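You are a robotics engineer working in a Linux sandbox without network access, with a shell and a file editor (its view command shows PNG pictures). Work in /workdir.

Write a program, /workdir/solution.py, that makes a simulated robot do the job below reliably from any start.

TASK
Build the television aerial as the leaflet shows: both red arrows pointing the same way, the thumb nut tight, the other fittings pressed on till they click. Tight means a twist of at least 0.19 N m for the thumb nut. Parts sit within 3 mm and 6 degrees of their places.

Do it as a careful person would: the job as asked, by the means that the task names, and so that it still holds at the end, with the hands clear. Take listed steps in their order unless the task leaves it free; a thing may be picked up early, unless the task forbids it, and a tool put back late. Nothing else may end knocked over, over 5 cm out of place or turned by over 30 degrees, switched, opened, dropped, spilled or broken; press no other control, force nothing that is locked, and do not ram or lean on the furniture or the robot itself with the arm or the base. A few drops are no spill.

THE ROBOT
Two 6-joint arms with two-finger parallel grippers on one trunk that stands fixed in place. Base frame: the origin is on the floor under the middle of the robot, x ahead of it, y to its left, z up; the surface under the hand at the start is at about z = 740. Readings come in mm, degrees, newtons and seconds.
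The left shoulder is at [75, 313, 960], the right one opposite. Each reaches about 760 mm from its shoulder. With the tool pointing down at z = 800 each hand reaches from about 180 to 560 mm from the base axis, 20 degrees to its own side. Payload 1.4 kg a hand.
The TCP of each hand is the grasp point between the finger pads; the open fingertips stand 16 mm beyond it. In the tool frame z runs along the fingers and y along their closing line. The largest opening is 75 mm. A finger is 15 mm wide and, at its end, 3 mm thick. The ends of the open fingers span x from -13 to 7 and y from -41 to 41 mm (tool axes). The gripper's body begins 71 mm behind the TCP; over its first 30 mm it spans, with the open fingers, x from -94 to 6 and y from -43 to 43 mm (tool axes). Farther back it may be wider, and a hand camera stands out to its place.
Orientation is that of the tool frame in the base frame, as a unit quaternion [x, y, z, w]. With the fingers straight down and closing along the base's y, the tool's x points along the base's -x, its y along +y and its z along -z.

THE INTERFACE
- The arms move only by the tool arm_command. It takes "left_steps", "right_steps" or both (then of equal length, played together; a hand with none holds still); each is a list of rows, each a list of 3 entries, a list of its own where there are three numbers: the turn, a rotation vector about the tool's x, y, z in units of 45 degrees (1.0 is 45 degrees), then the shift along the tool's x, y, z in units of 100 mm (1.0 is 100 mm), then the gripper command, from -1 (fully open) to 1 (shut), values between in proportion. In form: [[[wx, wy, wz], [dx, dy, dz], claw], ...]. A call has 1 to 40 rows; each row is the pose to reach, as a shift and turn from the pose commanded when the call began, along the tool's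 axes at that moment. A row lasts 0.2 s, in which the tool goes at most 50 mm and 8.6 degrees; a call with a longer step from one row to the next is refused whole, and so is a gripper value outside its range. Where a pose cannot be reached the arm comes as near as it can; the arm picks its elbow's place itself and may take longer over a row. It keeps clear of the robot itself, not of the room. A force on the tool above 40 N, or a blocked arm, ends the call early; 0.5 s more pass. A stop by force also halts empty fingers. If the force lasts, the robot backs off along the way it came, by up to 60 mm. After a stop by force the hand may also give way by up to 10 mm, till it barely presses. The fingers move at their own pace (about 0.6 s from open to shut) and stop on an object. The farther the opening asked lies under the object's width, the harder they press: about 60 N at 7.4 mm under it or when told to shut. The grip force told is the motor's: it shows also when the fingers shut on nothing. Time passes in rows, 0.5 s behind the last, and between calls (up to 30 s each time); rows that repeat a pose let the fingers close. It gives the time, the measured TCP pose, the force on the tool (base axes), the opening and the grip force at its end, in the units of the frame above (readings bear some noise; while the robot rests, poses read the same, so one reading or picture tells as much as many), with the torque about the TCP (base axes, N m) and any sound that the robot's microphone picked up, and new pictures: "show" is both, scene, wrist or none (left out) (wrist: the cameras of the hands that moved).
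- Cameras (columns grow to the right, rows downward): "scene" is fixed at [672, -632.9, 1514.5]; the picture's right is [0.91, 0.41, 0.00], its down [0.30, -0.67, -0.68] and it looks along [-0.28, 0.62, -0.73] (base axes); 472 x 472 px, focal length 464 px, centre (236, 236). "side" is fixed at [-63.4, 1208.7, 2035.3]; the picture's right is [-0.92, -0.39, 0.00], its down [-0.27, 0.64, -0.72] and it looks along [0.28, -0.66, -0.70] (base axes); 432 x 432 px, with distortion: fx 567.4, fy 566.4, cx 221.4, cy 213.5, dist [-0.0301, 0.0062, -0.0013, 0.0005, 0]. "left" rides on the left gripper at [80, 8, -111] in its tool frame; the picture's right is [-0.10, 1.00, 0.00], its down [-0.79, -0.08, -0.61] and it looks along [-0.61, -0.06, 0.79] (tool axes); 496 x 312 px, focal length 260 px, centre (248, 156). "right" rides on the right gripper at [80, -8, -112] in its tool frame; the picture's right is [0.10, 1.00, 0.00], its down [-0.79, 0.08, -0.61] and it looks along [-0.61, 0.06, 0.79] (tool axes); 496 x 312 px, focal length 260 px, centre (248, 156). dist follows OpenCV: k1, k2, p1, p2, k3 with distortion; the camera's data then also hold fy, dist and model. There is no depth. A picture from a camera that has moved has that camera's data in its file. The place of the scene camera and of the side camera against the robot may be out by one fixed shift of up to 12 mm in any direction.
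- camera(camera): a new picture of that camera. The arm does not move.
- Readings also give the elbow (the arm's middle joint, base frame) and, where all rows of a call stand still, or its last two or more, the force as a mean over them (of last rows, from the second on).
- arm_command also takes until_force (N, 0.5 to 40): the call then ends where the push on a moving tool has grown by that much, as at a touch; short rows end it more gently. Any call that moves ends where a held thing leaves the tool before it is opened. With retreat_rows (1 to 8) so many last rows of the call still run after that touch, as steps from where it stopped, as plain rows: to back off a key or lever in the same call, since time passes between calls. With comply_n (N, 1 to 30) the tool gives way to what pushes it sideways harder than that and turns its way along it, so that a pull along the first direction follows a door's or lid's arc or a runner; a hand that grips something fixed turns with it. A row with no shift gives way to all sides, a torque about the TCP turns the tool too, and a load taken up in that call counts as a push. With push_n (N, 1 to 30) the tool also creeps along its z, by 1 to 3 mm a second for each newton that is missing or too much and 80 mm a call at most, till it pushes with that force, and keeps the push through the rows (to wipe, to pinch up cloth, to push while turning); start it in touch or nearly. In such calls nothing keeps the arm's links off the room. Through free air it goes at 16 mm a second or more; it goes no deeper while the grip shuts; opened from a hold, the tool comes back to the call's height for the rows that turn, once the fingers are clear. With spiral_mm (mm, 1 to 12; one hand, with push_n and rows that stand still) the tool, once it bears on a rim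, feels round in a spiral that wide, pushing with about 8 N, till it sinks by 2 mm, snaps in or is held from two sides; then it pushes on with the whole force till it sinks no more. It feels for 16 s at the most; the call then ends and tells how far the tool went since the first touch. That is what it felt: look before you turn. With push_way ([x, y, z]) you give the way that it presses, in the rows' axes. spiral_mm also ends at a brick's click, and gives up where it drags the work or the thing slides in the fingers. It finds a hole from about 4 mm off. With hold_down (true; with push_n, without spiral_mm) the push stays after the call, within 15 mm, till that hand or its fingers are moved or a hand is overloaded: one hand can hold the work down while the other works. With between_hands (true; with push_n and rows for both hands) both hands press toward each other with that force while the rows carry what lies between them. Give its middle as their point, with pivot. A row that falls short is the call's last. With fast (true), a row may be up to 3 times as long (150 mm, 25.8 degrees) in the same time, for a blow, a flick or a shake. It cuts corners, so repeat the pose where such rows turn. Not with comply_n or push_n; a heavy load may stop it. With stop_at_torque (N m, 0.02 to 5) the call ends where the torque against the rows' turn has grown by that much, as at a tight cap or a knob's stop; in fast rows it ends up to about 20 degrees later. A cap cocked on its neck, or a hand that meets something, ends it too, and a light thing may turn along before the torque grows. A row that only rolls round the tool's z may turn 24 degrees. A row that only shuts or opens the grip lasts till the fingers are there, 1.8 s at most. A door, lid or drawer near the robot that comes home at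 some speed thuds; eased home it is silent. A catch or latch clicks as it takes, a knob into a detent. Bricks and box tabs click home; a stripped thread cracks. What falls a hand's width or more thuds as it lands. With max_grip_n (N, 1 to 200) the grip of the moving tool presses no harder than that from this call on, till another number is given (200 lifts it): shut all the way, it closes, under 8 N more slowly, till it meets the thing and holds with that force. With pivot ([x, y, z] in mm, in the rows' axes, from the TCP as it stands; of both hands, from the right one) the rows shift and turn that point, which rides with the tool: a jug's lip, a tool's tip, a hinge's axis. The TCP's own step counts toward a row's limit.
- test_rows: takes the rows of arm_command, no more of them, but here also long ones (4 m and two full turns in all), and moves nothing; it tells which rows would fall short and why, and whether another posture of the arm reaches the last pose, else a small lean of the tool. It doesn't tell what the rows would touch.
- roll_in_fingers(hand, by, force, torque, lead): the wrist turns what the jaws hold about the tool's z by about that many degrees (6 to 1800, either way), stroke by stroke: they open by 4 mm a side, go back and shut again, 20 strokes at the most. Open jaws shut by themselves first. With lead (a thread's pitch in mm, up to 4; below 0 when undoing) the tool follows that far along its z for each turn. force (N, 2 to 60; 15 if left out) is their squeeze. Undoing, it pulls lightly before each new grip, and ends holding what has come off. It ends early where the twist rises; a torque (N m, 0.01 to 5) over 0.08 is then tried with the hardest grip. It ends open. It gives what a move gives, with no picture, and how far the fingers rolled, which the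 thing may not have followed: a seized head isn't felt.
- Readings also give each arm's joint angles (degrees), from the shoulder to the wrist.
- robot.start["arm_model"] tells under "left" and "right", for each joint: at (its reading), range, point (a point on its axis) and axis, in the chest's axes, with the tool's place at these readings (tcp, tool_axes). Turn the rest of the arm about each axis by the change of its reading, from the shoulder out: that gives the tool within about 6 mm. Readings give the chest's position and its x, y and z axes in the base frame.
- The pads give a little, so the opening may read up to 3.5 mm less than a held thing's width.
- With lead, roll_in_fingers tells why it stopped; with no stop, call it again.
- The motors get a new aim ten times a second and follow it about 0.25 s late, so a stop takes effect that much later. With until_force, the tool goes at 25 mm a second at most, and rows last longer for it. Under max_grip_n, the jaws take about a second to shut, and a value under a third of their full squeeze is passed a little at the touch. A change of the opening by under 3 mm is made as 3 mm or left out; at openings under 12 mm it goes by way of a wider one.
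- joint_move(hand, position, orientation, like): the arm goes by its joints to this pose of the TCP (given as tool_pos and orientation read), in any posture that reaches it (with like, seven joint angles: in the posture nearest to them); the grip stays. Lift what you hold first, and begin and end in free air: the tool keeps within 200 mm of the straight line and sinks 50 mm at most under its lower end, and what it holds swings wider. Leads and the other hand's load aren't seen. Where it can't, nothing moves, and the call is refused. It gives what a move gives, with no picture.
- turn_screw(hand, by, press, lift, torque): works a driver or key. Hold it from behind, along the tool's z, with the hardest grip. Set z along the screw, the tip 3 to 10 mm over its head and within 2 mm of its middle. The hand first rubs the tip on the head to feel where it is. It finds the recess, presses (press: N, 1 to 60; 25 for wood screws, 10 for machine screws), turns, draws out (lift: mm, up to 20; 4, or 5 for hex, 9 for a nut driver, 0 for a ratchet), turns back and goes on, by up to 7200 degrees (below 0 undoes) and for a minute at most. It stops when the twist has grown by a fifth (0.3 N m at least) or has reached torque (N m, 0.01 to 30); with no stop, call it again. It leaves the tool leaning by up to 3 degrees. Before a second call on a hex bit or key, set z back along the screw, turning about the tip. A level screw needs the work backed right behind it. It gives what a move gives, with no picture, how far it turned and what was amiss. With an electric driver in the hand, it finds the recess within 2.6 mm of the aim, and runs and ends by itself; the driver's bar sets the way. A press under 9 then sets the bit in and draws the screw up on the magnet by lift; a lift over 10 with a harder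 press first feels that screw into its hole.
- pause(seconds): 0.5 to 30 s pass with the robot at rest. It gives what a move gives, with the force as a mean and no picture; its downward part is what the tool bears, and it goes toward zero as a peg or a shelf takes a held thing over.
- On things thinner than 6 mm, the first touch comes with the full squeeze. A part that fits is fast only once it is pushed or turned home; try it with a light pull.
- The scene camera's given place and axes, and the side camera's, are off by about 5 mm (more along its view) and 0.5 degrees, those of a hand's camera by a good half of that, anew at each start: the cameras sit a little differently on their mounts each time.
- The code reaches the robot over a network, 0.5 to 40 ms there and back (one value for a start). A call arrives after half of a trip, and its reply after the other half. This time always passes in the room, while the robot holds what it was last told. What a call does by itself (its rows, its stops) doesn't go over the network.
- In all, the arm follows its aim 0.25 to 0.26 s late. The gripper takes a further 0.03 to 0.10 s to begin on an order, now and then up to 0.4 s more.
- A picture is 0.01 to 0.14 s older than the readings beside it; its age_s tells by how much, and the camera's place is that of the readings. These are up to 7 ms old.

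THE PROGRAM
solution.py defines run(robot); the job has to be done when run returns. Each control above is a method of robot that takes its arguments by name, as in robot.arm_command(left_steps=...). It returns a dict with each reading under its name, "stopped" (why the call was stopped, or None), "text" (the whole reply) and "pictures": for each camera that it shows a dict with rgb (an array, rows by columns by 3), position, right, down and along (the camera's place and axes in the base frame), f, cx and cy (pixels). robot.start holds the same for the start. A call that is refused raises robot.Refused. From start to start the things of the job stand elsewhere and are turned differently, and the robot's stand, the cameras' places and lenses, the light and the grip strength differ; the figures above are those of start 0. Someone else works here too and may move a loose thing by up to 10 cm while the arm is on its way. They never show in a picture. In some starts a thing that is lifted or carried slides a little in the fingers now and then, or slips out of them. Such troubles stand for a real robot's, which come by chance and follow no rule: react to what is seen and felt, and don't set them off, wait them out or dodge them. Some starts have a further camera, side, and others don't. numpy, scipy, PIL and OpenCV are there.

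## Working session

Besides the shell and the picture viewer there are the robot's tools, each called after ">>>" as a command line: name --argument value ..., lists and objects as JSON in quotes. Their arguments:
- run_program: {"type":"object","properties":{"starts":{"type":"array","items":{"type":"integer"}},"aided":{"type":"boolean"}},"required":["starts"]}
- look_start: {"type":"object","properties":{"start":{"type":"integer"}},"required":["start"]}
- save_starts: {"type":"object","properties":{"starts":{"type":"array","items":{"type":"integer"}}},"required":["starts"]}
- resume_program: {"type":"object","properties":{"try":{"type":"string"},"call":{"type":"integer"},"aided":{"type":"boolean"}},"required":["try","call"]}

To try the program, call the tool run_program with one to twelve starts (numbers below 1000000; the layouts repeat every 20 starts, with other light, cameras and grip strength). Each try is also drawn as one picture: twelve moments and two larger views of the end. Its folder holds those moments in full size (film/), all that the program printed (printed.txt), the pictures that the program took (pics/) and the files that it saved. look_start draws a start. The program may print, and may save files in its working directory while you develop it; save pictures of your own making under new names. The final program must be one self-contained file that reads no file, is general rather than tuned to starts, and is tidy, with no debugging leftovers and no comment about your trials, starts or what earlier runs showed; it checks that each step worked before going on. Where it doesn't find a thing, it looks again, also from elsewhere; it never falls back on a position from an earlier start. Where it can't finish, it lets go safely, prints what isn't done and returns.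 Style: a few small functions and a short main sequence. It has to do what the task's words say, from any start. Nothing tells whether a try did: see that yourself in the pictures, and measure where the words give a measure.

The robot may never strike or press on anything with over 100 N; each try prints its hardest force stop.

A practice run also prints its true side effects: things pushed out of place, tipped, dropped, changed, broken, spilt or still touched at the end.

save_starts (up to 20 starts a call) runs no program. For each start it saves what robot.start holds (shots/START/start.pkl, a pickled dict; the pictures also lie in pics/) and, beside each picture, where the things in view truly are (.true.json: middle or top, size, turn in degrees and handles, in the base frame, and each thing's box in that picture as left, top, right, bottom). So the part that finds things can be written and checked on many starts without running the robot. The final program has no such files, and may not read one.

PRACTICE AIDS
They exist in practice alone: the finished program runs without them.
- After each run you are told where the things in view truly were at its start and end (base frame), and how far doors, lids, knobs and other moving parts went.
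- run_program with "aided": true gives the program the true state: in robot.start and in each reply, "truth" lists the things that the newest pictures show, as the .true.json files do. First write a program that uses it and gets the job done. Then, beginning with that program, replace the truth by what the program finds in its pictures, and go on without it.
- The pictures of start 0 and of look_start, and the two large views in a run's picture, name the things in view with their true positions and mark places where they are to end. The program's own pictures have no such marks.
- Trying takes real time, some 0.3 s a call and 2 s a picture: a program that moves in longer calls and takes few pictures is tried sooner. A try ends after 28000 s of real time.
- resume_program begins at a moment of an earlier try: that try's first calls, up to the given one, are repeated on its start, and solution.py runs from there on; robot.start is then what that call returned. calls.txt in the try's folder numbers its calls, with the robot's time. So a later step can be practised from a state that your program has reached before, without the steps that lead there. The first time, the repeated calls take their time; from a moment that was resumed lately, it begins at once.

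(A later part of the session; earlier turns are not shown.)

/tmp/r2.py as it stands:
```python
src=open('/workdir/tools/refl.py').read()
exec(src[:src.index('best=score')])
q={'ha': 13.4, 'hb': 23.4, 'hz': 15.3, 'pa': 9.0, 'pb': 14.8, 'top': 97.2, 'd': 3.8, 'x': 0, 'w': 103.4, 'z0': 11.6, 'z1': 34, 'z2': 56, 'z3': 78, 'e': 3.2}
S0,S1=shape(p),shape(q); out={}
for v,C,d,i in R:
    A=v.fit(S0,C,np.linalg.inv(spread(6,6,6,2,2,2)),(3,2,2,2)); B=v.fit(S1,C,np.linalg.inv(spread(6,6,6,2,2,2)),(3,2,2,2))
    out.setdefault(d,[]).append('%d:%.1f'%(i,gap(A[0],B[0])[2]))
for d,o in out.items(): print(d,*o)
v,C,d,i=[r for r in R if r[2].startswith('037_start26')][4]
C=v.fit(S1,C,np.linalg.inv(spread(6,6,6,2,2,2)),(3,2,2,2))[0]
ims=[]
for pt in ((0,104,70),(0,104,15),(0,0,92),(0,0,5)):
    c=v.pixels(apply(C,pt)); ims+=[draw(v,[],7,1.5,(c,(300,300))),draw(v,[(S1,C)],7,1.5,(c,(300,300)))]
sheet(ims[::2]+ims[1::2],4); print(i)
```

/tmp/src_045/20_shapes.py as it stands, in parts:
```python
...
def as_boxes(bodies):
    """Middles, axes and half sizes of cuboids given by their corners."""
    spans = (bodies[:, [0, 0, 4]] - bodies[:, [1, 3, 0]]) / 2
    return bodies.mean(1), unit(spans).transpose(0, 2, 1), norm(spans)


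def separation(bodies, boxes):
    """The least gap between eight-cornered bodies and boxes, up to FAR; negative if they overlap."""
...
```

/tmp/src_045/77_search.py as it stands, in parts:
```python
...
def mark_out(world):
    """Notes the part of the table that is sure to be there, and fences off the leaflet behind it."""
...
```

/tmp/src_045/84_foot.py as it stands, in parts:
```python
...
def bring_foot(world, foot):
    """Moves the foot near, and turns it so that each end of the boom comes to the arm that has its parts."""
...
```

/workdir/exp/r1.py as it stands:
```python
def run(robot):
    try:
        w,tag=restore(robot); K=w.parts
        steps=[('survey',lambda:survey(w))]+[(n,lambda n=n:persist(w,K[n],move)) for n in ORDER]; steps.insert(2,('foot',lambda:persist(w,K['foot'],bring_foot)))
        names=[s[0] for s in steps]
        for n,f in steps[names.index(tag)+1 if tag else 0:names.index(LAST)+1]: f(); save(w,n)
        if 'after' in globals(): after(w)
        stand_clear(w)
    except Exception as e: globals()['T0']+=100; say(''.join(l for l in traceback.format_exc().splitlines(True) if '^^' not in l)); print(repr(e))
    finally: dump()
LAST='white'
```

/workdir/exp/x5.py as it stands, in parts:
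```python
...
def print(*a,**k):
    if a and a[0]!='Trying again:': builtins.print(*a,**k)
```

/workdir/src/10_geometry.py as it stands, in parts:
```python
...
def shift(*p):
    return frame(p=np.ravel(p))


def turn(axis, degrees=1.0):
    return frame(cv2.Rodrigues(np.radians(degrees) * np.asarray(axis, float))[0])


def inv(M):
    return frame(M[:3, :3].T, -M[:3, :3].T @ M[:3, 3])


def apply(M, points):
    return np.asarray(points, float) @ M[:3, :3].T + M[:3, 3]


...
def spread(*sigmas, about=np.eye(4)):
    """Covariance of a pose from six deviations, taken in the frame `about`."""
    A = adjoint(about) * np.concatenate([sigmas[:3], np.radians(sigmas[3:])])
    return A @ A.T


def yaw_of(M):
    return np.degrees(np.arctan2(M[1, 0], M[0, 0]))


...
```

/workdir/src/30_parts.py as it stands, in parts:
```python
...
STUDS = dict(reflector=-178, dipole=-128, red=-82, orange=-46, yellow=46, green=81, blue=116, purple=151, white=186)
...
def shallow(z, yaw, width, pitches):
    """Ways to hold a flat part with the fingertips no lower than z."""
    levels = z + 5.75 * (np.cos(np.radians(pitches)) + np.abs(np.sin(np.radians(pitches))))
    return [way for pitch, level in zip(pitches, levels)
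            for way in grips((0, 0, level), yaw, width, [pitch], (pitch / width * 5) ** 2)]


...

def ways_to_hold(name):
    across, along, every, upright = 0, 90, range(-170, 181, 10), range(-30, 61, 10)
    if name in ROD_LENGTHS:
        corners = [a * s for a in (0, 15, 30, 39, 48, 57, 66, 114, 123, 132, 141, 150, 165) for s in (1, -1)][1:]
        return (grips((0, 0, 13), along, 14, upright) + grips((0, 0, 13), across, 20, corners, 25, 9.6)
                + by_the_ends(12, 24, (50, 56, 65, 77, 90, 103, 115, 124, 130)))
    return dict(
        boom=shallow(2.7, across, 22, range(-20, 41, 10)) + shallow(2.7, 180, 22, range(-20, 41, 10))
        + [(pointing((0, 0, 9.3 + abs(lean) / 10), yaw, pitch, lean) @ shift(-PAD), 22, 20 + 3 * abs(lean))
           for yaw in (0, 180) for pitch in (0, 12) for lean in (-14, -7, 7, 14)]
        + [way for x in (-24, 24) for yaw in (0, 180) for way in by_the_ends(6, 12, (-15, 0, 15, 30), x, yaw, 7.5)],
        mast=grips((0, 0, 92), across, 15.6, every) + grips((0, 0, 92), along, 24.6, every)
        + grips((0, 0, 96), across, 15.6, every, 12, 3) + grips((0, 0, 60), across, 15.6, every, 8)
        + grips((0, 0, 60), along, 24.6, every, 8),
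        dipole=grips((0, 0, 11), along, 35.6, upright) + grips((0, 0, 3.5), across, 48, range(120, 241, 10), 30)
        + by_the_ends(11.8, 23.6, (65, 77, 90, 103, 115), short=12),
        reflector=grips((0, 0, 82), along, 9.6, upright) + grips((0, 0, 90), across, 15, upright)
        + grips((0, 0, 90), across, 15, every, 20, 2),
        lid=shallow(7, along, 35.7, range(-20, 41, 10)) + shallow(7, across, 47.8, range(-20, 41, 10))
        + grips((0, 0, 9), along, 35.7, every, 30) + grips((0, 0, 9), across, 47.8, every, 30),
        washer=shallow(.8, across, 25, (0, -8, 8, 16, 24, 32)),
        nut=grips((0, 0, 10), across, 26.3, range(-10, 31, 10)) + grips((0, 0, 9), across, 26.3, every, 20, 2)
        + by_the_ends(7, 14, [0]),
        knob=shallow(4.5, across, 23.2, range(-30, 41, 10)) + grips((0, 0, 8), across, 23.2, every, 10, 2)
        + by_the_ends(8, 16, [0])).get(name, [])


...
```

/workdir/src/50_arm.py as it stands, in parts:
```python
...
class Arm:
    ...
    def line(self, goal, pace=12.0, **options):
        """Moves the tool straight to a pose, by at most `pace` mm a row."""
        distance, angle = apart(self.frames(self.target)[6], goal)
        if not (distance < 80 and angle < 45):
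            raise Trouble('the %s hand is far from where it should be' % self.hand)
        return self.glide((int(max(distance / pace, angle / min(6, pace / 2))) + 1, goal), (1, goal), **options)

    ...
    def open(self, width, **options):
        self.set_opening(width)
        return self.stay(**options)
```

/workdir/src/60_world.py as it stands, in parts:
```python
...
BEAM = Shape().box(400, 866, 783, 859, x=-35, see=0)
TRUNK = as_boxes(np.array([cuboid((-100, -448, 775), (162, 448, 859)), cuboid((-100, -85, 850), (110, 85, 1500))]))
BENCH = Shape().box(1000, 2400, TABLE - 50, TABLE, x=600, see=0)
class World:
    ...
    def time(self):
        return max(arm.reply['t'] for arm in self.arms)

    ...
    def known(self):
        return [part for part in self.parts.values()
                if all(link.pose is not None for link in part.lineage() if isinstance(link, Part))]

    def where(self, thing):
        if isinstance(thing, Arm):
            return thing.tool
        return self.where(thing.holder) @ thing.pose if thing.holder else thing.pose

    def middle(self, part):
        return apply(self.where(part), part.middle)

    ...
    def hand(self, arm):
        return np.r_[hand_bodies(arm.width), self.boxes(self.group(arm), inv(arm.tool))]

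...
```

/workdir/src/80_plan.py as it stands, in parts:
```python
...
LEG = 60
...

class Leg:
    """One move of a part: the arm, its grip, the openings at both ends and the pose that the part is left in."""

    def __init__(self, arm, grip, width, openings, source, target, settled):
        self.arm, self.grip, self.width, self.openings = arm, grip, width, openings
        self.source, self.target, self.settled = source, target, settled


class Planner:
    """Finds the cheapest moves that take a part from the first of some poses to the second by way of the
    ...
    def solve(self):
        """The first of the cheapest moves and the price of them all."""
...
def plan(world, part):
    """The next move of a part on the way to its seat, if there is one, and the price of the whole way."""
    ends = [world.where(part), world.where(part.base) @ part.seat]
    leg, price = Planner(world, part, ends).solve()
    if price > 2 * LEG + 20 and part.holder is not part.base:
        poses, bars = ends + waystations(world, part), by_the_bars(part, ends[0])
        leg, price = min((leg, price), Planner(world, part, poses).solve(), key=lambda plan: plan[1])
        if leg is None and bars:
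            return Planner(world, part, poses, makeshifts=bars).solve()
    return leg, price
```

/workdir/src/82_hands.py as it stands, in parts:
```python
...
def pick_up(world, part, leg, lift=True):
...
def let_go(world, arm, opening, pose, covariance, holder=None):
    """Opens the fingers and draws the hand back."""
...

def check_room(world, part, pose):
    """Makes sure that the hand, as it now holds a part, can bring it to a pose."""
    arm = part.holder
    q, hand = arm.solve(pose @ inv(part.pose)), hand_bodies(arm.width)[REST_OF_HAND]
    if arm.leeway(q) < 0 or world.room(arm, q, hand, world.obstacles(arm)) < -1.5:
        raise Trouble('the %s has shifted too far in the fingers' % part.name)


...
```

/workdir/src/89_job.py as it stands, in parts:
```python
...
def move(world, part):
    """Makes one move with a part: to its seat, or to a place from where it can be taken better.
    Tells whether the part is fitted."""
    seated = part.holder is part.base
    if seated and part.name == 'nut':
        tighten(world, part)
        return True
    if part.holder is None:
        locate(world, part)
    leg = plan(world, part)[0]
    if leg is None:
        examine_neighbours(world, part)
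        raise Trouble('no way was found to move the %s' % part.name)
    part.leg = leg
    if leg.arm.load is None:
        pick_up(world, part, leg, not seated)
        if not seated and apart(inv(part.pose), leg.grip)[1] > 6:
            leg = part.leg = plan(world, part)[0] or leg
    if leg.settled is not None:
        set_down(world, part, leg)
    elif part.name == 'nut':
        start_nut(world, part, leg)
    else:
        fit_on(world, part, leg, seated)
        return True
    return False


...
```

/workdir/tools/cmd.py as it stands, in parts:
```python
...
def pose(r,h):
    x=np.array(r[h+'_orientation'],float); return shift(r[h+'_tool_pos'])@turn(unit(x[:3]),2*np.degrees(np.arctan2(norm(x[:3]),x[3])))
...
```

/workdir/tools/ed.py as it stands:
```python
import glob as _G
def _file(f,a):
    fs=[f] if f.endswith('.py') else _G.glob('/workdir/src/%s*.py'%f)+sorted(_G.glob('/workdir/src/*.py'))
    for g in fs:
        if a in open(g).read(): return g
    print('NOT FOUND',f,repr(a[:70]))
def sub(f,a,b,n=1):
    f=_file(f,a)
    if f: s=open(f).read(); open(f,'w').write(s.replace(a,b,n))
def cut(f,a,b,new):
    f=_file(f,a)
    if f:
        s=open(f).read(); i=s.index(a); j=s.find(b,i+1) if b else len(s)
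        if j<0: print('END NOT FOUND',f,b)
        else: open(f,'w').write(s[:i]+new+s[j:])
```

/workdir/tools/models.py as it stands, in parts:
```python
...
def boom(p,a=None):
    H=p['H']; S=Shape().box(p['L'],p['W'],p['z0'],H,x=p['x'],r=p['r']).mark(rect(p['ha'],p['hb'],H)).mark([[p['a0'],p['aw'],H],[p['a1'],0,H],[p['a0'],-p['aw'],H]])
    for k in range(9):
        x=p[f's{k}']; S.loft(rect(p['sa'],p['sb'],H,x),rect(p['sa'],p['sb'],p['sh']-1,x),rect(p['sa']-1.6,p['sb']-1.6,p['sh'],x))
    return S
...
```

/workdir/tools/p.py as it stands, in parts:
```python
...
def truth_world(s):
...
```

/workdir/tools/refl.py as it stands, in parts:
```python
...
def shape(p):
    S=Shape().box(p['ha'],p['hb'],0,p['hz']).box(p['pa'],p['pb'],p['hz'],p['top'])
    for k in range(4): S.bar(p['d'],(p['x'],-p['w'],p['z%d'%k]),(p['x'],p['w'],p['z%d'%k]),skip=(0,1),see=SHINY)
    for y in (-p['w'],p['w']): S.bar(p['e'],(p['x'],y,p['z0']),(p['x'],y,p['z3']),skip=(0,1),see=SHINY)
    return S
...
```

```bash
cd /workdir; sed -n 1,70p runs/060_start119/log.txt | cut -c1-260; cat tools/lib.py; cat tools/pr.py; grep -n "def locate" -A32 src/77_search.py; grep -n "def hand_bodies" -B3 -A30 src/*.py
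```

```text
  32.0 survey foot(374 53 760 y4 t1) fittings board(332 -379 751 y0 t1) rod board(332 279 746 y175 t1) boom(199 -40 749 y-84 t0) dipole(374 -379 760 y-180 t0) mast(278 -299 816 y90 t1) reflector(454 -379 797 y0 t0) knob(183 -269 753 y5 t36) lid(320 -378 754 y3
  32.0 SAVED survey call 15
  64.1 examine True mast(278 -299 816 y90 t1) T(280 -298 815 y-90 t0 z748) #14 q0.70 lead5.85 odds0.0 n1
  64.1 plan mast right final 15.6 [31.6, 31.6] [ -2.  -2. 137.  45.  10.  88.] [47. 53. 57. 62.  6. 42.] cpu0.2
  70.5   see #15 mast0.76
  71.9   see #16 mast0.67
  75.5   hold 15.2 [-0.1  1.   0.7] [-0.34 -0.    0.52 -0.    0.01  0.  ]
  78.4   load #17 mast0.70 [-1.62 -1.66  0.29 -1.01  0.98  0.37] 15.2
  82.6   load #18 foot0.63 mast0.66 [-1.51 -1.36  0.32 -0.87  0.94 -0.3 ] 15.2 (array([-0.5, -0.9,  3.8]),)
  84.3   load #19 foot0.61 mast0.51 [-0.46 -1.38  0.21 -0.86  0.32 -0.25] 15.2 (array([-1. , -1.3,  2.6]),)
  86.8   above [ 0.33 -0.38 -0.81 -0.15  0.11  0.02] [-0.04  0.4  -0.92  0.71  0.03 -0.03]
  89.5   rim [ 0.37 -0.36 21.81 -0.28  0.19  0.02] [2.6 3.4 4.3] T(379 52 835 y4 t1 z768)
 103.5   wiped [ 1.27  0.68 14.44  0.48  0.06 -0.18] [ 1.6  1.6 -0.5]
 112.6    ! right None ['heard: snap'] False [-2.9 -3.1 15.5] 15.2
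 113.9   pressed True [ 3.27 -1.14  2.25  0.07 -0.62  0.21]
 113.9   entered [ 3.27 -1.14  2.25  0.07 -0.62  0.21] [-1.4 -1.8 -0.3]
 116.8   confirm True #20 foot0.60 mast0.75 [ 0.02  0.01  0.37 -0.04  0.46  0.1 ]
 116.8 SITS mast(376 53 815 y4 t1) T(377 52 815 y4 t0 z748) [ 0.02  0.01  0.37 -0.04  0.46  0.1 ]
 116.8 SAVED mast call 43
 116.8 place [374.33  53.22   4.28] [350.  25.  54.] cpu65
 156.5   see #21 foot0.55 mast0.75
 158.0   see #22 foot0.49 mast0.74
 173.2   see #23 foot0.63 mast0.73
 173.2 slid left [374.33  53.22   4.28] [350.  25.  54.] slant0 foot(348 25 760 y54 t1) T(351 25 759 y54 t0 z740)
 173.2 SAVED foot call 55
 182.9 examine True knob(185 -269 753 y6 t35) T(186 -267 753 y148 t34 z740) #25 q0.86 lead8.09 odds3.0 n2
 182.9 plan knob right ('stage', array([250., -82., 744.]), np.float64(1.0)) 23.2 [39.2, 39.2] [  8.  26. 139.  33.   1.  27.] [ 24.  35. 130.  18. -30.  83.] cpu8.0
 193.5   see #26 knob0.79
 194.9   see #27 
 198.5   hold 22.8 [-1.   0.1  0.3] [ 0.18 -0.05 -0.34  0.03  0.1   0.  ]
 201.1   load #28  [ 0. -0.  0.  0.  0.  0.] 22.8
 205.0   load #29 foot0.72 knob0.88 [-0.5   0.31  0.63  0.24  3.27 -0.05] 22.8
 214.4 examine True knob(246 -78 748 y0 t0) T(249 -77 748 y97 t0 z740) #30 q0.74 lead1.76 odds1.2 n1
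 214.4 plan knob left final 23.2 [39.2, 39.2] [-66.  55.  75.  50.   0.   9.] [-56.  52.  73.  55.   0.  26.] cpu0.3
 225.5   see #31 foot0.77 knob0.84
 227.1   see #32 foot0.68 knob0.76
 230.7   hold 22.5 [ 0.4  0.2 -0.3] [ 0.03 -0.1  -0.11 -0.02 -0.01 -0.  ]
 233.3   load #33 foot0.70 knob0.81 [-0.02 -0.18  0.26  1.66  0.81 -0.  ] 22.5
 235.9   load #34 foot0.70 knob0.83 [-0.03 -0.14  0.13  1.88  1.07 -0.01] 22.5 (array([ 1.2, -1.6, -1.3]),)
 237.6   load #35 foot0.85 knob0.80 [-0.01 -0.19  0.17  1.76  1.05  0.02] 22.5 (array([ 1.3, -1.8, -1.6]),)
 240.9   above [-0.14  0.41  0.19 -0.19  0.05  0.2 ] [-0.1   0.22 -0.33  0.22 -0.15  0.11]
 248.9    ! left None ['heard: snap'] False [ 0.4  0.  11.1] 22.5
 250.2   pressed True [-0.54 -1.31 -0.97 -0.41  0.02  0.  ]
 250.2   entered [-0.54 -1.31 -0.97 -0.41  0.02  0.  ] [-2.8  2.3 -0.3]
 253.1   confirm True #36 foot0.75 knob0.84 [-0.02 -0.04  0.4  -0.15  0.27  0.  ]
 253.1 SITS knob(324 -33 776 y54 t1) T(326 -33 776 y92 t0 z768) [-0.02 -0.04  0.4  -0.15  0.27  0.  ]
 253.1 SAVED knob call 93
 261.1 examine True boom(201 -39 749 y-85 t0) T(203 -40 749 y-85 t0 z740) #38 q0.71 lead1.57 odds0.0 n2
 261.1 plan boom left final 22 [38, 38] [-65.  48.  91.  47.  13.  20.] [-38.  17. 111.  39.   0. -92.] cpu1.4
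 268.0   see #39 foot0.75 boom0.72
 269.6   see #40 foot0.71 boom0.61
 271.9    ! left None [] True [ 0.2  1.1 -0.2] 39.5
 275.4 TROUBLE the fingers have missed the boom boom(200 -40 749 y-85 t0) T(203 -40 749 y-85 t0 z740)
 281.6 examine True boom(200 -40 749 y-85 t0) T(203 -40 749 y-85 t0 z740) #41 q0.64 lead9.00 odds0.0 n1
 281.6 plan boom left final 22 [38, 38] [-65.  48.  90.  47.  13.  20.] [-38.  17. 111.  39.   0. -92.] cpu1.6
 288.1   see #42 foot0.70 boom0.67
 289.5   see #43 foot0.72 boom0.60
 291.6    ! left None [] True [-0.1  1.2  1.5] 39.5
 295.2 TROUBLE the fingers have missed the boom boom(200 -40 749 y-85 t0) T(203 -40 749 y-85 t0 z740)
 300.5 examine True boom(200 -41 749 y-85 t0) T(203 -40 749 y-85 t0 z740) #44 q0.63 lead9.00 odds0.0 n1
 300.5 plan boom left final 22 [38, 38] [-63.  39. 106.  29.  17.  22.] [-44.  17. 109.  42. -13. -95.] cpu1.6
 307.1   see #45 foot0.74 boom0.68
 308.7   see #46 foot0.66 boom0.66
 310.9    ! left None [] True [-0.2  0.8  1.9] 39.5
 314.4 TROUBLE the fingers have missed the boom boom(200 -41 749 y-85 t0) T(203 -40 749 y-85 t0 z740)
 348.9 examine True boom(200 -39 749 y-84 t0) T(203 -40 749 y-85 t0 z740) #49 q0.73 lead1.62 odds0.0 n3
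 348.9 plan boom left final 22 [38, 38] [-65.  48.  91.  46.  14.  20.] [-38.  17. 111.  39.   0. -92.] cpu1.6
 356.6   see #50 foot0.74 boom0.71
 358.2   see #51 foot0.72 boom0.62
 360.6    ! left None [] True [ 0.  -0.8  0. ] 39.5
import glob as _g
exec(''.join(open(f).read() for f in sorted(_g.glob('/workdir/src/[1-8]*.py')))+open('/workdir/exp/common.py').read())
def load(run):
    out=[]
    for r in pickle.load(open(f'/workdir/runs/{run}/log.pkl','rb')):
        v=View(r); v.r=r; v.camera=r['camera']; v.hand=hand_shape(r['width']); v.screens=[(v.hand,r['mount'],1.2),(BEAM,v.camera,4)]; out.append(v)
    return out
def draw(v,items,scale=3,g=1.6,box=None):
    im=cv2.resize(np.ascontiguousarray(v.rgb[:,:,::-1]),None,fx=scale,fy=scale,interpolation=cv2.INTER_CUBIC); im=(255*(im/255.)**(1/g)).astype(np.uint8)
    for shape,C,*col in items:
        P=v.outline(shape,C,2.)[0]
        for u in (v.pixels(apply(C,P))+.5)*scale-.5: cv2.circle(im,tuple(int(round(a)) for a in u),0,col[0] if col else (0,255,255),-1)
    if box is not None:
        (u,w),(a,b)=box; im=cv2.getRectSubPix(im,(a,b),(float(round((u+.5)*scale))+.5*((a+1)%2),float(round((w+.5)*scale))+.5*((b+1)%2)))
    return np.ascontiguousarray(im[::-1,::-1])
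def sheet(ims,c,out='/workdir/v/a.png'):
    H=max(i.shape[0] for i in ims); W=max(i.shape[1] for i in ims); o=np.zeros((H*-(-len(ims)//c),W*c,3),np.uint8)
    for k,i in enumerate(ims): o[k//c*H:k//c*H+i.shape[0],k%c*W:k%c*W+i.shape[1]]=i
    cv2.imwrite(out,o)
def start_truth(s):
    import json; th={}
    for f in _g.glob(f'/workdir/shots/{s%20}/pics/*.true.json'): th.update(truths({'truth':json.load(open(f))['things']}))
    return th
def calibrate(build,theta,obs,sig=1.5,iters=10,spans=(4,2),fixed=()):
    names=[k for k in theta if k not in fixed]; t0=dict(theta)
    for it in range(iters):
        cache={}; n=len(names); A=np.eye(n)/sig**2; b=-np.array([theta[k]-t0[k] for k in names])/sig**2; gs=[]; rs=[]
        for o in obs:
            arg=o.get('arg')
            if arg not in cache: cache[arg]=[build(theta,arg)]+[build({**theta,k:theta[k]+.02},arg) for k in names]
            S=cache[arg]; v=o['view']; C=o['C']; P,nn,tr=v.outline(S[0],C); e,t=v.sampled
            if len(P)<10: continue
            span=max(spans[1],spans[0]-it*(spans[0]-spans[1])/max(1,iters-3))
            off,w=v.edges(v.pixels(apply(C,P)),nn,round(span)+1); sg=span*.3
            k=w*np.exp(-.5*(off/sg)**2); tot=k.sum(1); wt=tot/(tot+.15); r=(k*off).sum(1)/(tot+1e-9)
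            J=v.jacobian(C,P,nn); Jt=np.array([((s.edges[e,:3]+t[:,None]*(s.edges[e,3:6]-s.edges[e,:3])-P)*J[:,:3]).sum(1)/.02 for s in S[1:]]).T
            W=wt/.5*tr**2; g=dict(H=o['prior']+J.T@(J*W[:,None]),b=-o['prior']@gap(o['C0'],C)+J.T@(W*r),B=J.T@(Jt*W[:,None]),o=o); gs.append(g)
            A+=Jt.T@(Jt*W[:,None]); b+=Jt.T@(W*r); rs.append((np.sqrt((wt*r*r).sum()/wt.sum()),(w*np.exp(-.5*(off/.7)**2)).max(1).mean())); o['q']=rs[-1]
        for g in gs: K=np.linalg.solve(g['H'],g['B']); A-=g['B'].T@K; b-=K.T@g['b']
        d=np.linalg.solve(A,b)*1.3
        for k,x in zip(names,d): theta[k]+=x
        for g in gs: g['o']['C']=g['o']['C']@step(np.linalg.solve(g['H'],g['b']-g['B']@d))
    print(len(rs),'rms,quality',np.mean(rs,0).round(2),' '.join(f'{k}={theta[k]:.2f}±{s:.2f}' for k,s in zip(names,np.sqrt(np.diag(np.linalg.inv(A))))))
    print('  mean shift',np.mean([gap(o['C0'],o['C'])*[1,1,1,57,57,57] for o in obs],0),'sd',np.std([gap(o['C0'],o['C'])*[1,1,1,57,57,57] for o in obs],0))
    return theta
class Fake:
    def __init__(s,t=0,start=3):
        s.start=pickle.load(open(f'/workdir/shots/{start%20}/start.pkl','rb')); s.start['t']=t
def rundir(s): return sorted(_g.glob(f'/workdir/runs/02[567]_start{s}'))[-1]
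def records(s): return pickle.load(open(rundir(s)+'/log.pkl','rb'))
def all_truth(L):
    th={}
    for r in L[::-1]: th.update(r['truth'])
    return th
def view_of(w,r):
    a=w.arms[r['hand']=='right']; a.read=r['read']; a.width=r['width']; a.travel=100; a.reply={'pictures':{a.hand:r}}
    v=w.picture(a); v.r=r; return v
def calibrated(s):
    cams=pickle.load(open('/workdir/v/cams.pkl','rb'))[s]; out=[]
    for r,(cam,mount) in zip(records(s),cams):
        if cam is None: continue
        v=View(r); v.r=r; v.camera=cam; v.hand=hand_shape(r['width']); v.screen(v.hand,inv(mount),1.2); v.screen(BEAM,inv(cam),4); out.append(v)
    return out
def mosaic(V,x0,x1,y0,y1,res,z=748):
    xs,ys=np.meshgrid(np.arange(x1,x0,-res),np.arange(y1,y0,-res),indexing='ij'); P=np.stack([xs,ys,0*xs+z],-1); out=np.zeros(xs.shape+(3,)); best=np.zeros(xs.shape)
    for v in V:
        C=inv(v.camera); Q=apply(C,P); uv=v.pixels(Q); sub=P[::4,::4]
        ok=v.in_sight(Shape(),C,sub.reshape(-1,3)).reshape(sub.shape[:2]); ok=cv2.erode(cv2.resize(ok.astype('u1'),xs.shape[::-1],interpolation=cv2.INTER_NEAREST),np.ones((9,9)))
        wgt=ok*(v.camera[2,3]-z)/norm(Q)**2; m=wgt>best; out[m]=v.colours(uv)[m]; best[m]=wgt[m]
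    return np.ascontiguousarray((255*(out[...,::-1]/255)**.7).astype('u1'))
# pr.py starts...: dry run with routes and noise in the places
exec(open('/workdir/tools/p.py').read().split("if __name__")[0])
import os
_ex=explore; EX=[]
def explore(*a):
    t=time.time(); r=_ex(*a); EX.append('[x%s %.0fs]'%(r and len(r),time.time()-t)); return r
def dry(w,p,rng=None):
    txt=''
    for k in range(5):
        leg=plan(w,p)[0]
        if not leg: return txt+'FAIL'
        a=leg.arm; sl=lambda M:np.degrees(np.arccos(-(M@leg.grip)[2,2]))
        for b in w.arms:
            if b is not a: b.read=rest(b.hand)
        txt+='%s%d>%d%s'%(a.hand[0].upper(),sl(p.pose),sl(leg.target),'y' if leg.width==20 else '')
        try:
            a.width=leg.openings[0]; route(w,a,a.solve(p.pose@leg.grip@shift(0,0,-BACK_OFF)))
            a.read=a.solve(p.pose@leg.grip); a.width=leg.width; take_hold(w,a,p,leg.grip); a.read=a.solve(shift(0,0,22+p.depth)@a.tool); p.leg=leg
            if apart(inv(p.pose),leg.grip)[1]>6: l2=plan(w,p)[0]; txt+='~' if l2 else '~NONE'; leg=l2 or leg
            G=leg.target@inv(p.pose); route(w,a,a.solve(shift(0,0,25 if leg.settled is not None else p.depth+22)@G))
            a.read=a.solve(G@shift(0,0,-BACK_OFF)); a.width=leg.openings[1]
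        except Trouble as e: txt+='NOWAY'
        txt+=''.join(EX); EX.clear(); a.load=p.holder=None
        if leg.settled is None: return txt
        p.pose=leg.settled; txt+='(%d,%d)'%tuple(p.pose[:2,3])
    return txt+'LOOP'
if __name__=='__main__':
  for s in map(int,sys.argv[1:]):
    w,th=truth_world(20+s%20); K=w.parts; out=[]; t0=time.time(); rng=np.random.default_rng(s); common=rng.normal(0,3.5,3)*[1,1,0]
    for p in w.known(): p.pose=shift(common+rng.normal(0,1,3)*[1,1,0])@p.pose@turn(Z,rng.normal(0,.7))
    mark_out(w)
    for n in ['mast','foot','knob','boom','washer','nut','dipole','reflector','lid',*ROD_LENGTHS]:
        p=K[n]; t1=time.time()
        if n=='foot': bring_foot(w,p); p.pose=shift(rng.normal(0,4,3)*[1,1,0])@p.pose@turn(Z,rng.normal(0,1.5)); out.append('%ds'%(time.time()-t1)); continue
        if p.pose is None: continue
        txt=dry(w,p); p.pose,p.holder,p.fitted=p.seat,p.base,True
        if '(' in txt or '[' in txt or 'FAIL' in txt or 'NO' in txt or '~' in txt: out.append(n[:3]+':'+txt)
    print(s,'%ds'%(time.time()-t0),*out,flush=True)
116:def locate(world, part):
117-    """Makes sure of where a part is. If it isn't where it was, looks round from all sides, farther and farther."""
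118-    part.sought = True
119-    if part.pose is not None and examine(world, part):
120-        return
121-    last = np.array([430, 0]) if part.last is None else part.last[:2]
122-    spots = [(spot, []) for spot in last + 130 * np.array(list(itertools.product(range(-4, 5), repeat=2)))
123-             if 140 < spot[0] < 720 and abs(spot[1]) < 640]
124-    for _ in range(30):
125-        spot, ways = min(spots, key=lambda spot: norm(spot[0] - last) + 125 * len(spot[1]))
126-        view = look_at(world, np.r_[spot, BOARD], 270, ways, room=38)
127-        if view is None:
128-            ways += [Z] * 9
129-        elif find(world, part, [view], (spot - 190, spot + 190), least=.47 * max(part.plain, .85)) and examine(world, part):
130-            return
131-    raise Trouble('the %s was not found' % part.name)
src/20_shapes.py-83-    return S
src/20_shapes.py-84-
src/20_shapes.py-85-
src/20_shapes.py:86:def hand_bodies(width, stroke=0):
src/20_shapes.py-87-    """Fingers, palm, motor, camera stalk and camera, each by its eight corners in the tool frame.
src/20_shapes.py-88-    The fingers take up all the room that they need to open by `stroke`."""
src/20_shapes.py-89-    half = max(46, (width + stroke) / 2 + 27)
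src/20_shapes.py-90-    return np.array([np.r_[a, b] for R in finger_rings(width, stroke) for a, b in zip(R, R[1:])] + [
src/20_shapes.py-91-        cuboid((-95, -half, -92), (9, half, -57)), cuboid((-95, -30, -200), (-14, 30, -92)),
src/20_shapes.py-92-        cuboid((-14, -12, -134), (80, 12, -122)), cuboid((70, -22, -143), (108, 22, -101))])
src/20_shapes.py-93-
src/20_shapes.py-94-
src/20_shapes.py-95-WRIST = cuboid((-100, -32, -30), (32, 32, 104))
src/20_shapes.py-96-FOREARM = cuboid((-92, -35, 0), (-28, 35, 270))
src/20_shapes.py-97-UPPER_ARM = cuboid((-50, -55, 0), (50, 55, 264))
src/20_shapes.py-98-POST = cuboid((-60, -60, -110), (60, 60, 55))
src/20_shapes.py-99-FAR = 40.0
src/20_shapes.py-100-
src/20_shapes.py-101-
src/20_shapes.py-102-def as_boxes(bodies):
src/20_shapes.py-103-    """Middles, axes and half sizes of cuboids given by their corners."""
src/20_shapes.py-104-    spans = (bodies[:, [0, 0, 4]] - bodies[:, [1, 3, 0]]) / 2
src/20_shapes.py-105-    return bodies.mean(1), unit(spans).transpose(0, 2, 1), norm(spans)
src/20_shapes.py-106-
src/20_shapes.py-107-
src/20_shapes.py-108-def separation(bodies, boxes):
src/20_shapes.py-109-    """The least gap between eight-cornered bodies and boxes, up to FAR; negative if they overlap."""
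src/20_shapes.py-110-    middle, axes, half = boxes
src/20_shapes.py-111-    V = (bodies[:, None] - middle[:, None]) @ axes
src/20_shapes.py-112-    rough = np.maximum(V.min(2) - half, -half - V.max(2)).max(-1)
src/20_shapes.py-113-    i, j = np.nonzero(rough < FAR)
src/20_shapes.py-114-    if not len(i):
src/20_shapes.py-115-        return FAR
src/20_shapes.py-116-    V = V[i, j]
```

>>> look_start --start 119

```text
t: 0.0
left_tool_pos: [300.3, 146.2, 966.0]
left_orientation: [-0.002, 1.0, -0.003, -0.001]
left_ft_force: [0.0, 0.5, 1.1]
left_torque: [-0.01, -0.01, 0.02]
left_width: 75.0
left_gripper_force: 0.0
left_joint angles: [28.3, 11.2, 0.0, 95.5, 73.3, 89.7, 28.4]
left_elbow: [123.0, 266.0, 1218.9]
right_tool_pos: [250.2, -105.8, 1022.5]
right_orientation: [-0.002, 1.0, 0.001, -0.004]
right_ft_force: [0.2, -0.2, -0.3]
right_torque: [0.01, 0.02, 0.0]
right_width: 75.0
right_gripper_force: 0.2
right_joint angles: [39.5, 8.0, 0.0, 86.4, 85.9, 89.7, 39.3]
right_elbow: [104.1, -263.9, 1220.9]
chest position: [0.1, 0.0, 959.9]
chest axes: [[1.0, 0.0004, 0.0], [-0.0004, 1.0, 0.0], [0.0, 0.0, 1.0]]
pictures: runs/061_start119/pics/000_scene.png, runs/061_start119/pics/000_right.png, runs/061_start119/pics/000_left.png, runs/061_start119/pics/000_side.png
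```

View /workdir/runs/061_start119/pics/000_scene.png

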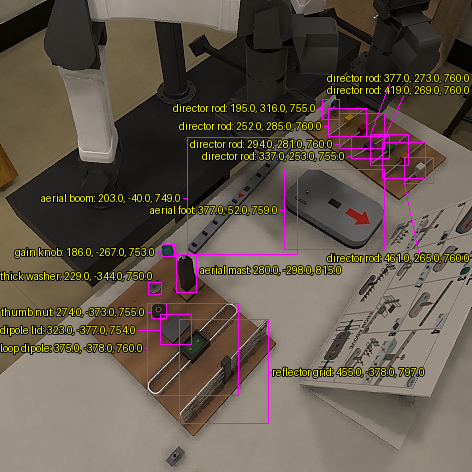

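```bash
cd /workdir; cat tools/p.py; sed -n 60,86p src/20_shapes.py; sed -n 116,123p src/20_shapes.py; grep -n "def examine" -A45 src/77_search.py | head -90; cat par
```

```text
exec(open('/workdir/tools/lib.py').read())
import sys,time
def truth_world(s):
    th=all_truth(records(s)); w=World(Fake(0,s)); K=w.parts
    for a in w.arms: a.read=rest(a.hand); a.errors*=0
    for n,t in th.items():
        M=truth_pose(n,t)
        if t['tilt']:
            M=turn(Z,t['yaw'])@turn(Y,t['tilt'])@shift(-K[n].middle); M=shift(t['centre'])@M
            M[2,3]+=max(0,740-apply(M,K[n].body)[:,2].min())
        w.put(K[n],M,np.eye(6))
    w.put(K['fittings board'],shift(*th['mast']['centre'][:2],740)@turn(Z,th['reflector']['yaw'])@shift(55,-80.3,0),np.eye(6))
    up=[n for n in ROD_LENGTHS if n in th and not th[n]['tilt']]; slot=dict(blue=-126,yellow=-84,red=-42,purple=0,green=42,orange=84,white=126)
    n=up[0]; w.put(K['rod board'],shift(*th[n]['centre'][:2],740)@turn(Z,np.median([th[k]['yaw'] for k in up]))@shift(-slot[n],0,0),np.eye(6))
    mark_out(w); return w,th
def slide_foot(world,path,arm,grip,width,opening):
    world.parts['foot'].pose=standing(path[-1]); out.append('%s%d(%d,%d,%d)'%(arm.hand[0].upper(),np.degrees(np.arccos(-grip[2,2])),*path[-1]))
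if __name__=='__main__':
  for s in map(int,sys.argv[1:]):
    w,th=truth_world(s); K=w.parts; out=[]; t0=time.time()
    for n in ['mast','foot','knob','boom','washer','nut','dipole','reflector','lid',*ROD_LENGTHS]:
        p=K[n]
        if n=='foot': bring_foot(w,p); continue
        if p.pose is None: continue
        txt=''
        for k in range(5):
            leg=plan(w,p)[0]
            if not leg: txt+='FAIL'; break
            sl=lambda M:np.degrees(np.arccos(-(M@leg.grip)[2,2]))
            txt+='%s%d>%d%s'%(leg.arm.hand[0].upper(),sl(p.pose),sl(leg.target),'y' if leg.width==20 else '')
            if leg.settled is None: break
            p.pose=leg.settled; txt+='(%d,%d)'%tuple(p.pose[:2,3])
        p.pose,p.holder,p.fitted=p.seat,p.base,True; out.append(n[:3]+':'+txt)
    print(s%20,'%ds'%(time.time()-t0),*out,flush=True)
        return self.loft(rect(a, b, z0, x, y, r), rect(a, b, z1, x, y, r), **options)

    def disc(self, d, z0, z1, x=0, y=0, **options):
        return self.loft(ring(d, z0, x, y), ring(d, z1, x, y), **options)

    def bar(self, d, a, b, **options):
        R = apply(aligning(Z, unit(np.subtract(b, a))), ring(d, 0))
        return self.loft(R + a, R + b, **options)


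def finger_rings(width, stroke=0):
    for s in (1, -1):
        yield [np.array([[6.8, s * (width / 2 + inner), z], [6.8, s * ((width + stroke) / 2 + outer), z],
                         [far, s * ((width + stroke) / 2 + outer), z], [far, s * (width / 2 + inner), z]])
               for far, inner, outer, z in ((-4.7, -.2, 2.6, 15.8), (-28.4, .8, 7.2, -10.3),
                                            (-57.9, 2.9, 20.95, -43.25), (-94, 3, 26, -58))]


def hand_shape(width):
    """What a hand's camera sees of its own gripper."""
    S = Shape().box(110, max(2 * width + 52, 100) if width < 25 else width + 52, -110, -59, x=-46, see=0)
    for R in finger_rings(width):
        S.loft(*R[:2], skip=(1,)).loft(*R[1:3], skip=(0, 1)).loft(*R[2:], see=0)
    return S


def hand_bodies(width, stroke=0):
    V = V[i, j]
    E = V[:, [1, 3, 4, 5, 6, 7]] - V[:, [0, 0, 0, 1, 2, 3]]
    A = np.concatenate([np.cross(E[:, [0, 0, 1, 0, 1]], E[:, [1, 2, 3, 4, 5]]),
                        np.cross(E[:, :, None], np.eye(3)).reshape(-1, 18, 3)], 1)
    size = norm(A)
    D, extent = A @ V.transpose(0, 2, 1), (np.abs(A) * half[j, None]).sum(-1)
    fine = np.where(size > 1e-3, (np.maximum(D.min(2), -D.max(2)) - extent) / (size + 1e-9), -1e3)
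    return min(FAR, np.maximum(rough[i, j], fine.max(1)).min())
85:def examine(world, part):
86-    """Looks closely at a part where it is thought to be, from several sides if it isn't plain how it lies."""
87-    place, size = world.middle(part), norm(part.body - part.middle)[0]
88-    views, ways, pose, fit = [], [], part.pose, None
89-    while len(views) < 3:
90-        end_on = bool(part.cues and views and abs(pose[2, 2]) < .9)
91-        view = look_at(world, place, 160 + .8 * size, ways, [views[0].arm] if views else None, pose[:3, 2] * end_on, 25)
92-        if view is None:
93-            break
94-        views.append(view)
95-        fit = find(world, part, views, (place[:2] - 25, place[:2] + 25), first=[pose], least=.48 * max(part.plain, .85))
96-        if fit:
97-            pose = fit.pose
98-            plain = pose[2, 2] > .995 or len(views) > 1 and (fit.odds > 1 or not part.cues)
99-            if fit.quality > .6 and fit.lead > 1.1 and plain:
100-                break
101-        elif len(views) > 1:
102-            break
103-    if not fit:
104-        world.forget(part)
105-    return bool(fit)
106-
107-
108:def examine_neighbours(world, part):
109-    """Looks at the loose things close to a part, which may have been knocked or mistaken."""
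110-    for other in world.known():
111-        loose = other.base and not other.holder and other is not part
112-        if loose and separation(world.boxes([other]), as_boxes(world.boxes([part]))) < 30:
113-            examine(world, other)
114-
115-
116-def locate(world, part):
117-    """Makes sure of where a part is. If it isn't where it was, looks round from all sides, farther and farther."""
118-    part.sought = True
119-    if part.pose is not None and examine(world, part):
120-        return
121-    last = np.array([430, 0]) if part.last is None else part.last[:2]
122-    spots = [(spot, []) for spot in last + 130 * np.array(list(itertools.product(range(-4, 5), repeat=2)))
123-             if 140 < spot[0] < 720 and abs(spot[1]) < 640]
124-    for _ in range(30):
125-        spot, ways = min(spots, key=lambda spot: norm(spot[0] - last) + 125 * len(spot[1]))
126-        view = look_at(world, np.r_[spot, BOARD], 270, ways, room=38)
127-        if view is None:
128-            ways += [Z] * 9
129-        elif find(world, part, [view], (spot - 190, spot + 190), least=.47 * max(part.plain, .85)) and examine(world, part):
130-            return
131-    raise Trouble('the %s was not found' % part.name)
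#!/bin/bash
# par script args... : splits args over two processes
export OMP_NUM_THREADS=1 OPENBLAS_NUM_THREADS=1
s=$1; shift; a=(); b=(); k=0; for x in "$@"; do if ((k++%2)); then b+=($x); else a+=($x); fi; done
python $s ${a[@]} > /tmp/o1 2>&1 & python $s ${b[@]} > /tmp/o2 2>&1; wait; cat /tmp/o1 /tmp/o2
```

```bash
cd /workdir; cat > /tmp/e.py <<'EOF'
exec(open('/workdir/tools/ed.py').read())
sub('60','(162, 448, 859)','(164, 448, 859)')
sub('30','''def ways_to_hold(name):''','''def by_the_studs():
    """Ways to drag the boom by one of the studs next to its middle."""
    return [(shift(STUDS[name] * X) @ grip, width, 0) for name in ('orange', 'yellow') for yaw in (90, -90)
            for grip, width, _ in shallow(12.5, yaw, 5.6, (-28, -20, -12))]


def ways_to_hold(name):''')
sub('80','''class Leg:''','''def farther_out(world, part):
    """Free poses that a part can be dragged to, a little farther from the robot."""
    boxes = as_boxes(world.boxes([other for other in world.known() if other is not part]))
    poses = [shift(x, y, 0) @ part.pose @ turn(Z, yaw) for yaw in (0, -4, 4) for y in (0, -15, 15) for x in range(10, 41, 6)]
    return [pose for pose in poses if separation(apply(pose, part.shape.boxes), boxes) > 8]


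class Leg:''')
sub('80','''    if price > 2 * LEG + 20 and part.holder is not part.base:
''','''    if price > 2 * LEG and part.name == 'boom' and not part.holder and part.pose[2, 2] > .99:
        dragged = Planner(world, part, ends + farther_out(world, part), makeshifts=by_the_studs()).solve()
        if dragged[1] < price:
            return dragged
    if price > 2 * LEG + 20 and part.holder is not part.base:
''')
sub('82','''def check_room(''','''def drag(world, part, leg):
    """Slides a part over the table."""
    arm = leg.arm
    pick_up(world, part, leg, lift=False)
    arm.line(shift(1.5 * Z) @ leg.settled @ inv(leg.source) @ arm.tool, 3, free=False)
    let_go(world, arm, leg.openings[1], leg.settled, spread(3, 3, 1, 1, 1, 3))


def check_room(''')
sub('89','''    part.leg = leg
    if leg.arm.load is None:
''','''    part.leg = leg
    if part.name == 'boom' and leg.width < 6:
        drag(world, part, leg)
        return False
    if leg.arm.load is None:
''')
EOF
python /tmp/e.py; cat > tools/pb.py <<'EOF'
# pb.py starts...: the boom's plan
exec(open('/workdir/tools/p.py').read().split("if __name__")[0])
for s in map(int,sys.argv[1:]):
    w,th=truth_world(20+s%20); K=w.parts; out=[]; t0=time.time(); rng=np.random.default_rng(s); common=rng.normal(0,3.5,3)*[1,1,0]
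    for p in w.known(): p.pose=shift(common+rng.normal(0,1,3)*[1,1,0])@p.pose@turn(Z,rng.normal(0,.7))
    mark_out(w)
    for n in ['mast','foot','knob']:
        p=K[n]
        if n=='foot': bring_foot(w,p); out.append('%ds'%(time.time()-t0)); continue
        p.pose,p.holder,p.fitted=p.seat,p.base,True
    p=K['boom']; out.append('boom(%d,%d,%d)'%(*p.pose[:2,3],yaw_of(p.pose)))
    for k in range(4):
        t1=time.time(); direct=Planner(w,p,[p.pose,w.where(p.base)@p.seat]).solve()[1]
        leg,price=plan(w,p)
        if not leg: out.append('FAIL'); break
        G=p.pose@leg.grip
        out.append('[%.0f %.0f %s w%g sl%d lean%d %.0fs]'%(direct,price,leg.arm.hand[0],leg.width,np.degrees(np.arccos(-G[2,2])),np.degrees(np.arcsin(G[2,1])),time.time()-t1))
        if leg.settled is None: break
        out.append('d(%d,%d,%d)'%(*np.rint(leg.settled[:2,3]-p.pose[:2,3]),round(yaw_of(inv(p.pose)@leg.settled)))); p.pose=leg.settled
    print(s,*out,flush=True)
EOF
time ./par tools/pb.py 19 3 4 8 9 10 18 39
```

```text
19 L0(360,-20,54) 68s boom(202,-34,-84) [267 174 r w5.6 sl12 lean0 3s] d(22,15,0) [81 81 l w22 sl0 lean0 0s]
4 L0(360,85,-294) 41s boom(221,107,-89) [76 76 l w22 sl0 lean0 0s]
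9 L0(360,-20,54) 28s boom(220,29,-94) [126 126 l w22 sl0 lean0 1s]
18 R0(360,-20,54) 26s boom(212,18,-94) [259 132 r w5.6 sl12 lean0 1s] d(22,0,0) [70 70 l w22 sl0 lean0 0s]
3 L10(370,-5,53) 36s boom(220,-8,-92) [98 98 l w22 sl0 lean0 0s]
8 50s boom(203,32,86) [280 200 l w5.6 sl12 lean0 5s] d(16,0,4) [113 113 l w22 sl0 lean0 1s]
10 R0(360,-20,54) 23s boom(210,18,-82) [254 145 r w5.6 sl19 lean0 1s] d(10,0,-4) [80 80 l w22 sl0 lean0 0s]
39 L0(360,-20,54) 60s boom(202,-33,-85) [267 171 r w5.6 sl12 lean0 3s] d(22,15,0) [80 80 l w22 sl0 lean0 0s]
real	3m4.619s
user	5m48.489s
sys	0m3.263s
```

```bash
cd /workdir; echo "LAST='boom'" > exp/r2.py; ./mk dbg r2; ls runs/060_start119 | head -20; for s in 110 118; do grep -n "SAVED" runs/060_start$s/log.txt | head -4; done
```

```text
calls.txt
film
film.png
log.pkl
log.txt
pics
printed.txt
solution.py
state_116.8.pkl
state_173.2.pkl
state_253.1.pkl
state_32.0.pkl
tape.pkl
2:  32.5 SAVED survey call 15
17: 101.5 SAVED mast call 36
23: 152.0 SAVED foot call 47
41: 216.1 SAVED knob call 79
2:  32.5 SAVED survey call 15
17: 108.9 SAVED mast call 40
27: 190.6 SAVED foot call 63
44: 245.1 SAVED knob call 87
```

>>> resume_program --try "060_start119" --call 93 --aided true

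```text
start 119: the program crashed; ended at 253 s after 0 calls; force stops 0; side effects: none; picture: runs/062_start119/film.png
truly, at the start (base frame, mm): aerial foot middle [377.0, 52.0, 759.0], turned 4.0 degrees; aerial boom middle [203.0, -40.0, 749.0], turned -85.0 degrees; thick washer middle [229.0, -344.0, 750.0], turned -172.0 degrees; aerial mast middle [280.0, -298.0, 815.0], turned -90.0 degrees; gain knob middle [186.0, -267.0, 753.0], turned 148.0 degrees; thumb nut middle [274.0, -373.0, 755.0], turned 77.0 degrees; reflector grid middle [455.0, -378.0, 797.0], turned 0.0 degrees; loop dipole middle [375.0, -378.0, 760.0], turned 0.0 degrees; dipole lid middle [323.0, -377.0, 754.0], turned -178.0 degrees; director rod middle [294.0, 281.0, 760.0], turned -5.0 degrees; director rod middle [419.0, 269.0, 760.0], turned -5.0 degrees; director rod middle [252.0, 285.0, 760.0], turned -5.0 degrees; director rod middle [377.0, 273.0, 760.0], turned -5.0 degrees; director rod middle [195.0, 316.0, 755.0], turned 179.0 degrees; director rod middle [337.0, 253.0, 755.0], turned 167.0 degrees; director rod middle [461.0, 265.0, 760.0], turned -5.0 degrees
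truly, at the end (base frame, mm): aerial foot middle [351.0, 25.0, 759.0], turned 54.0 degrees; aerial boom middle [203.0, -40.0, 749.0], turned -85.0 degrees; thick washer middle [229.0, -344.0, 750.0], turned -172.0 degrees; aerial mast middle [351.0, 25.0, 815.0], turned 54.0 degrees; gain knob middle [326.0, -33.0, 776.0], turned 92.0 degrees; thumb nut middle [274.0, -373.0, 755.0], turned 77.0 degrees; reflector grid middle [455.0, -378.0, 797.0], turned 0.0 degrees; loop dipole middle [375.0, -378.0, 760.0], turned 0.0 degrees; dipole lid middle [323.0, -377.0, 754.0], turned -178.0 degrees; director rod middle [294.0, 281.0, 760.0], turned -5.0 degrees; director rod middle [419.0, 269.0, 760.0], turned -5.0 degrees; director rod middle [252.0, 285.0, 760.0], turned -5.0 degrees; director rod middle [377.0, 273.0, 760.0], turned -5.0 degrees; director rod middle [195.0, 316.0, 755.0], turned 179.0 degrees; director rod middle [337.0, 253.0, 755.0], turned 167.0 degrees; director rod middle [461.0, 265.0, 760.0], turned -5.0 degrees
Traceback (most recent call last):
KeyError: 'run'
```

```bash
cd /workdir; wc exp/dbg.py exp/r1.py exp/common.py exp/r2.py solution.py; head -3 exp/r1.py; tail -3 exp/dbg.py; grep -n "def run" exp/*.py
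```

```text
   127    505   7630 exp/dbg.py
    11     52    603 exp/r1.py
    63    238   3546 exp/common.py
     1      1     12 exp/r2.py
  2660  16572 129541 solution.py
  2862  17368 141332 total
def run(robot):
    try:
        w,tag=restore(robot); K=w.parts
    reads=[a.read for a in w.arms]; tag=load_state(w,f)
    for a,q in zip(w.arms,reads): a.read=q
    return w,tag
exp/d2.py:1:def run(robot):
exp/data.py:1:def run(robot):
exp/dith.py:5:def run(robot):
exp/e1.py:1:def run(robot):
exp/e2.py:1:def run(robot):
exp/e3.py:1:def run(robot):
exp/e4.py:1:def run(robot):
exp/e5.py:1:def run(robot):
exp/e6.py:1:def run(robot):
exp/e7.py:1:def run(robot):
exp/e8.py:1:def run(robot):
exp/e9.py:1:def run(robot):
exp/fric.py:3:def run(robot):
exp/k.py:1:def run(robot):
exp/k2.py:1:def run(robot):
exp/r1.py:1:def run(robot):
exp/self.py:4:def run(robot):
exp/x4.py:15:def run(robot):
exp/x5.py:21:def run(robot):
```

```bash
cd /workdir; ./mk dbg r1 r2; tail -3 solution.py
```

```text
    finally: dump()
LAST='white'
LAST='boom'
```

>>> resume_program --try "060_start119" --call 93 --aided true

```text
start 119: the program ran to its end; ended at 528 s after 107 calls; force stops 0; side effects: none; picture: runs/063_start119/film.png
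truly, at the start (base frame, mm): aerial foot middle [377.0, 52.0, 759.0], turned 4.0 degrees; aerial boom middle [203.0, -40.0, 749.0], turned -85.0 degrees; thick washer middle [229.0, -344.0, 750.0], turned -172.0 degrees; aerial mast middle [280.0, -298.0, 815.0], turned -90.0 degrees; gain knob middle [186.0, -267.0, 753.0], turned 148.0 degrees; thumb nut middle [274.0, -373.0, 755.0], turned 77.0 degrees; reflector grid middle [455.0, -378.0, 797.0], turned 0.0 degrees; loop dipole middle [375.0, -378.0, 760.0], turned 0.0 degrees; dipole lid middle [323.0, -377.0, 754.0], turned -178.0 degrees; director rod middle [294.0, 281.0, 760.0], turned -5.0 degrees; director rod middle [419.0, 269.0, 760.0], turned -5.0 degrees; director rod middle [252.0, 285.0, 760.0], turned -5.0 degrees; director rod middle [377.0, 273.0, 760.0], turned -5.0 degrees; director rod middle [195.0, 316.0, 755.0], turned 179.0 degrees; director rod middle [337.0, 253.0, 755.0], turned 167.0 degrees; director rod middle [461.0, 265.0, 760.0], turned -5.0 degrees
truly, at the end (base frame, mm): aerial foot middle [351.0, 25.0, 759.0], turned 54.0 degrees; aerial boom middle [353.0, 28.0, 868.0], turned 54.0 degrees; thick washer middle [229.0, -344.0, 750.0], turned -172.0 degrees; aerial mast middle [351.0, 25.0, 815.0], turned 54.0 degrees; gain knob middle [326.0, -33.0, 776.0], turned 92.0 degrees; thumb nut middle [274.0, -373.0, 755.0], turned 77.0 degrees; reflector grid middle [455.0, -378.0, 797.0], turned 0.0 degrees; loop dipole middle [375.0, -378.0, 760.0], turned 0.0 degrees; dipole lid middle [323.0, -377.0, 754.0], turned -178.0 degrees; director rod middle [294.0, 281.0, 760.0], turned -5.0 degrees; director rod middle [419.0, 269.0, 760.0], turned -5.0 degrees; director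 rod middle [252.0, 285.0, 760.0], turned -5.0 degrees; director rod middle [377.0, 273.0, 760.0], turned -5.0 degrees; director rod middle [195.0, 316.0, 755.0], turned 179.0 degrees; director rod middle [337.0, 253.0, 755.0], turned 167.0 degrees; director rod middle [461.0, 265.0, 760.0], turned -5.0 degrees
restored /workdir/runs/060_start119/state_253.1.pkl 0.12
Trying again: the fingers have missed the boom
Trying again: the foot isn't where it was
Trying again: the foot isn't where it was
Trying again: the foot isn't where it was
Trying again: the foot isn't where it was
Trying again: the foot isn't where it was
Trying again: the foot isn't where it was
Trying again: the foot isn't where it was
Trying again: the foot isn't where it was
rss 140 MB cpu 50 s wall 189 s
```

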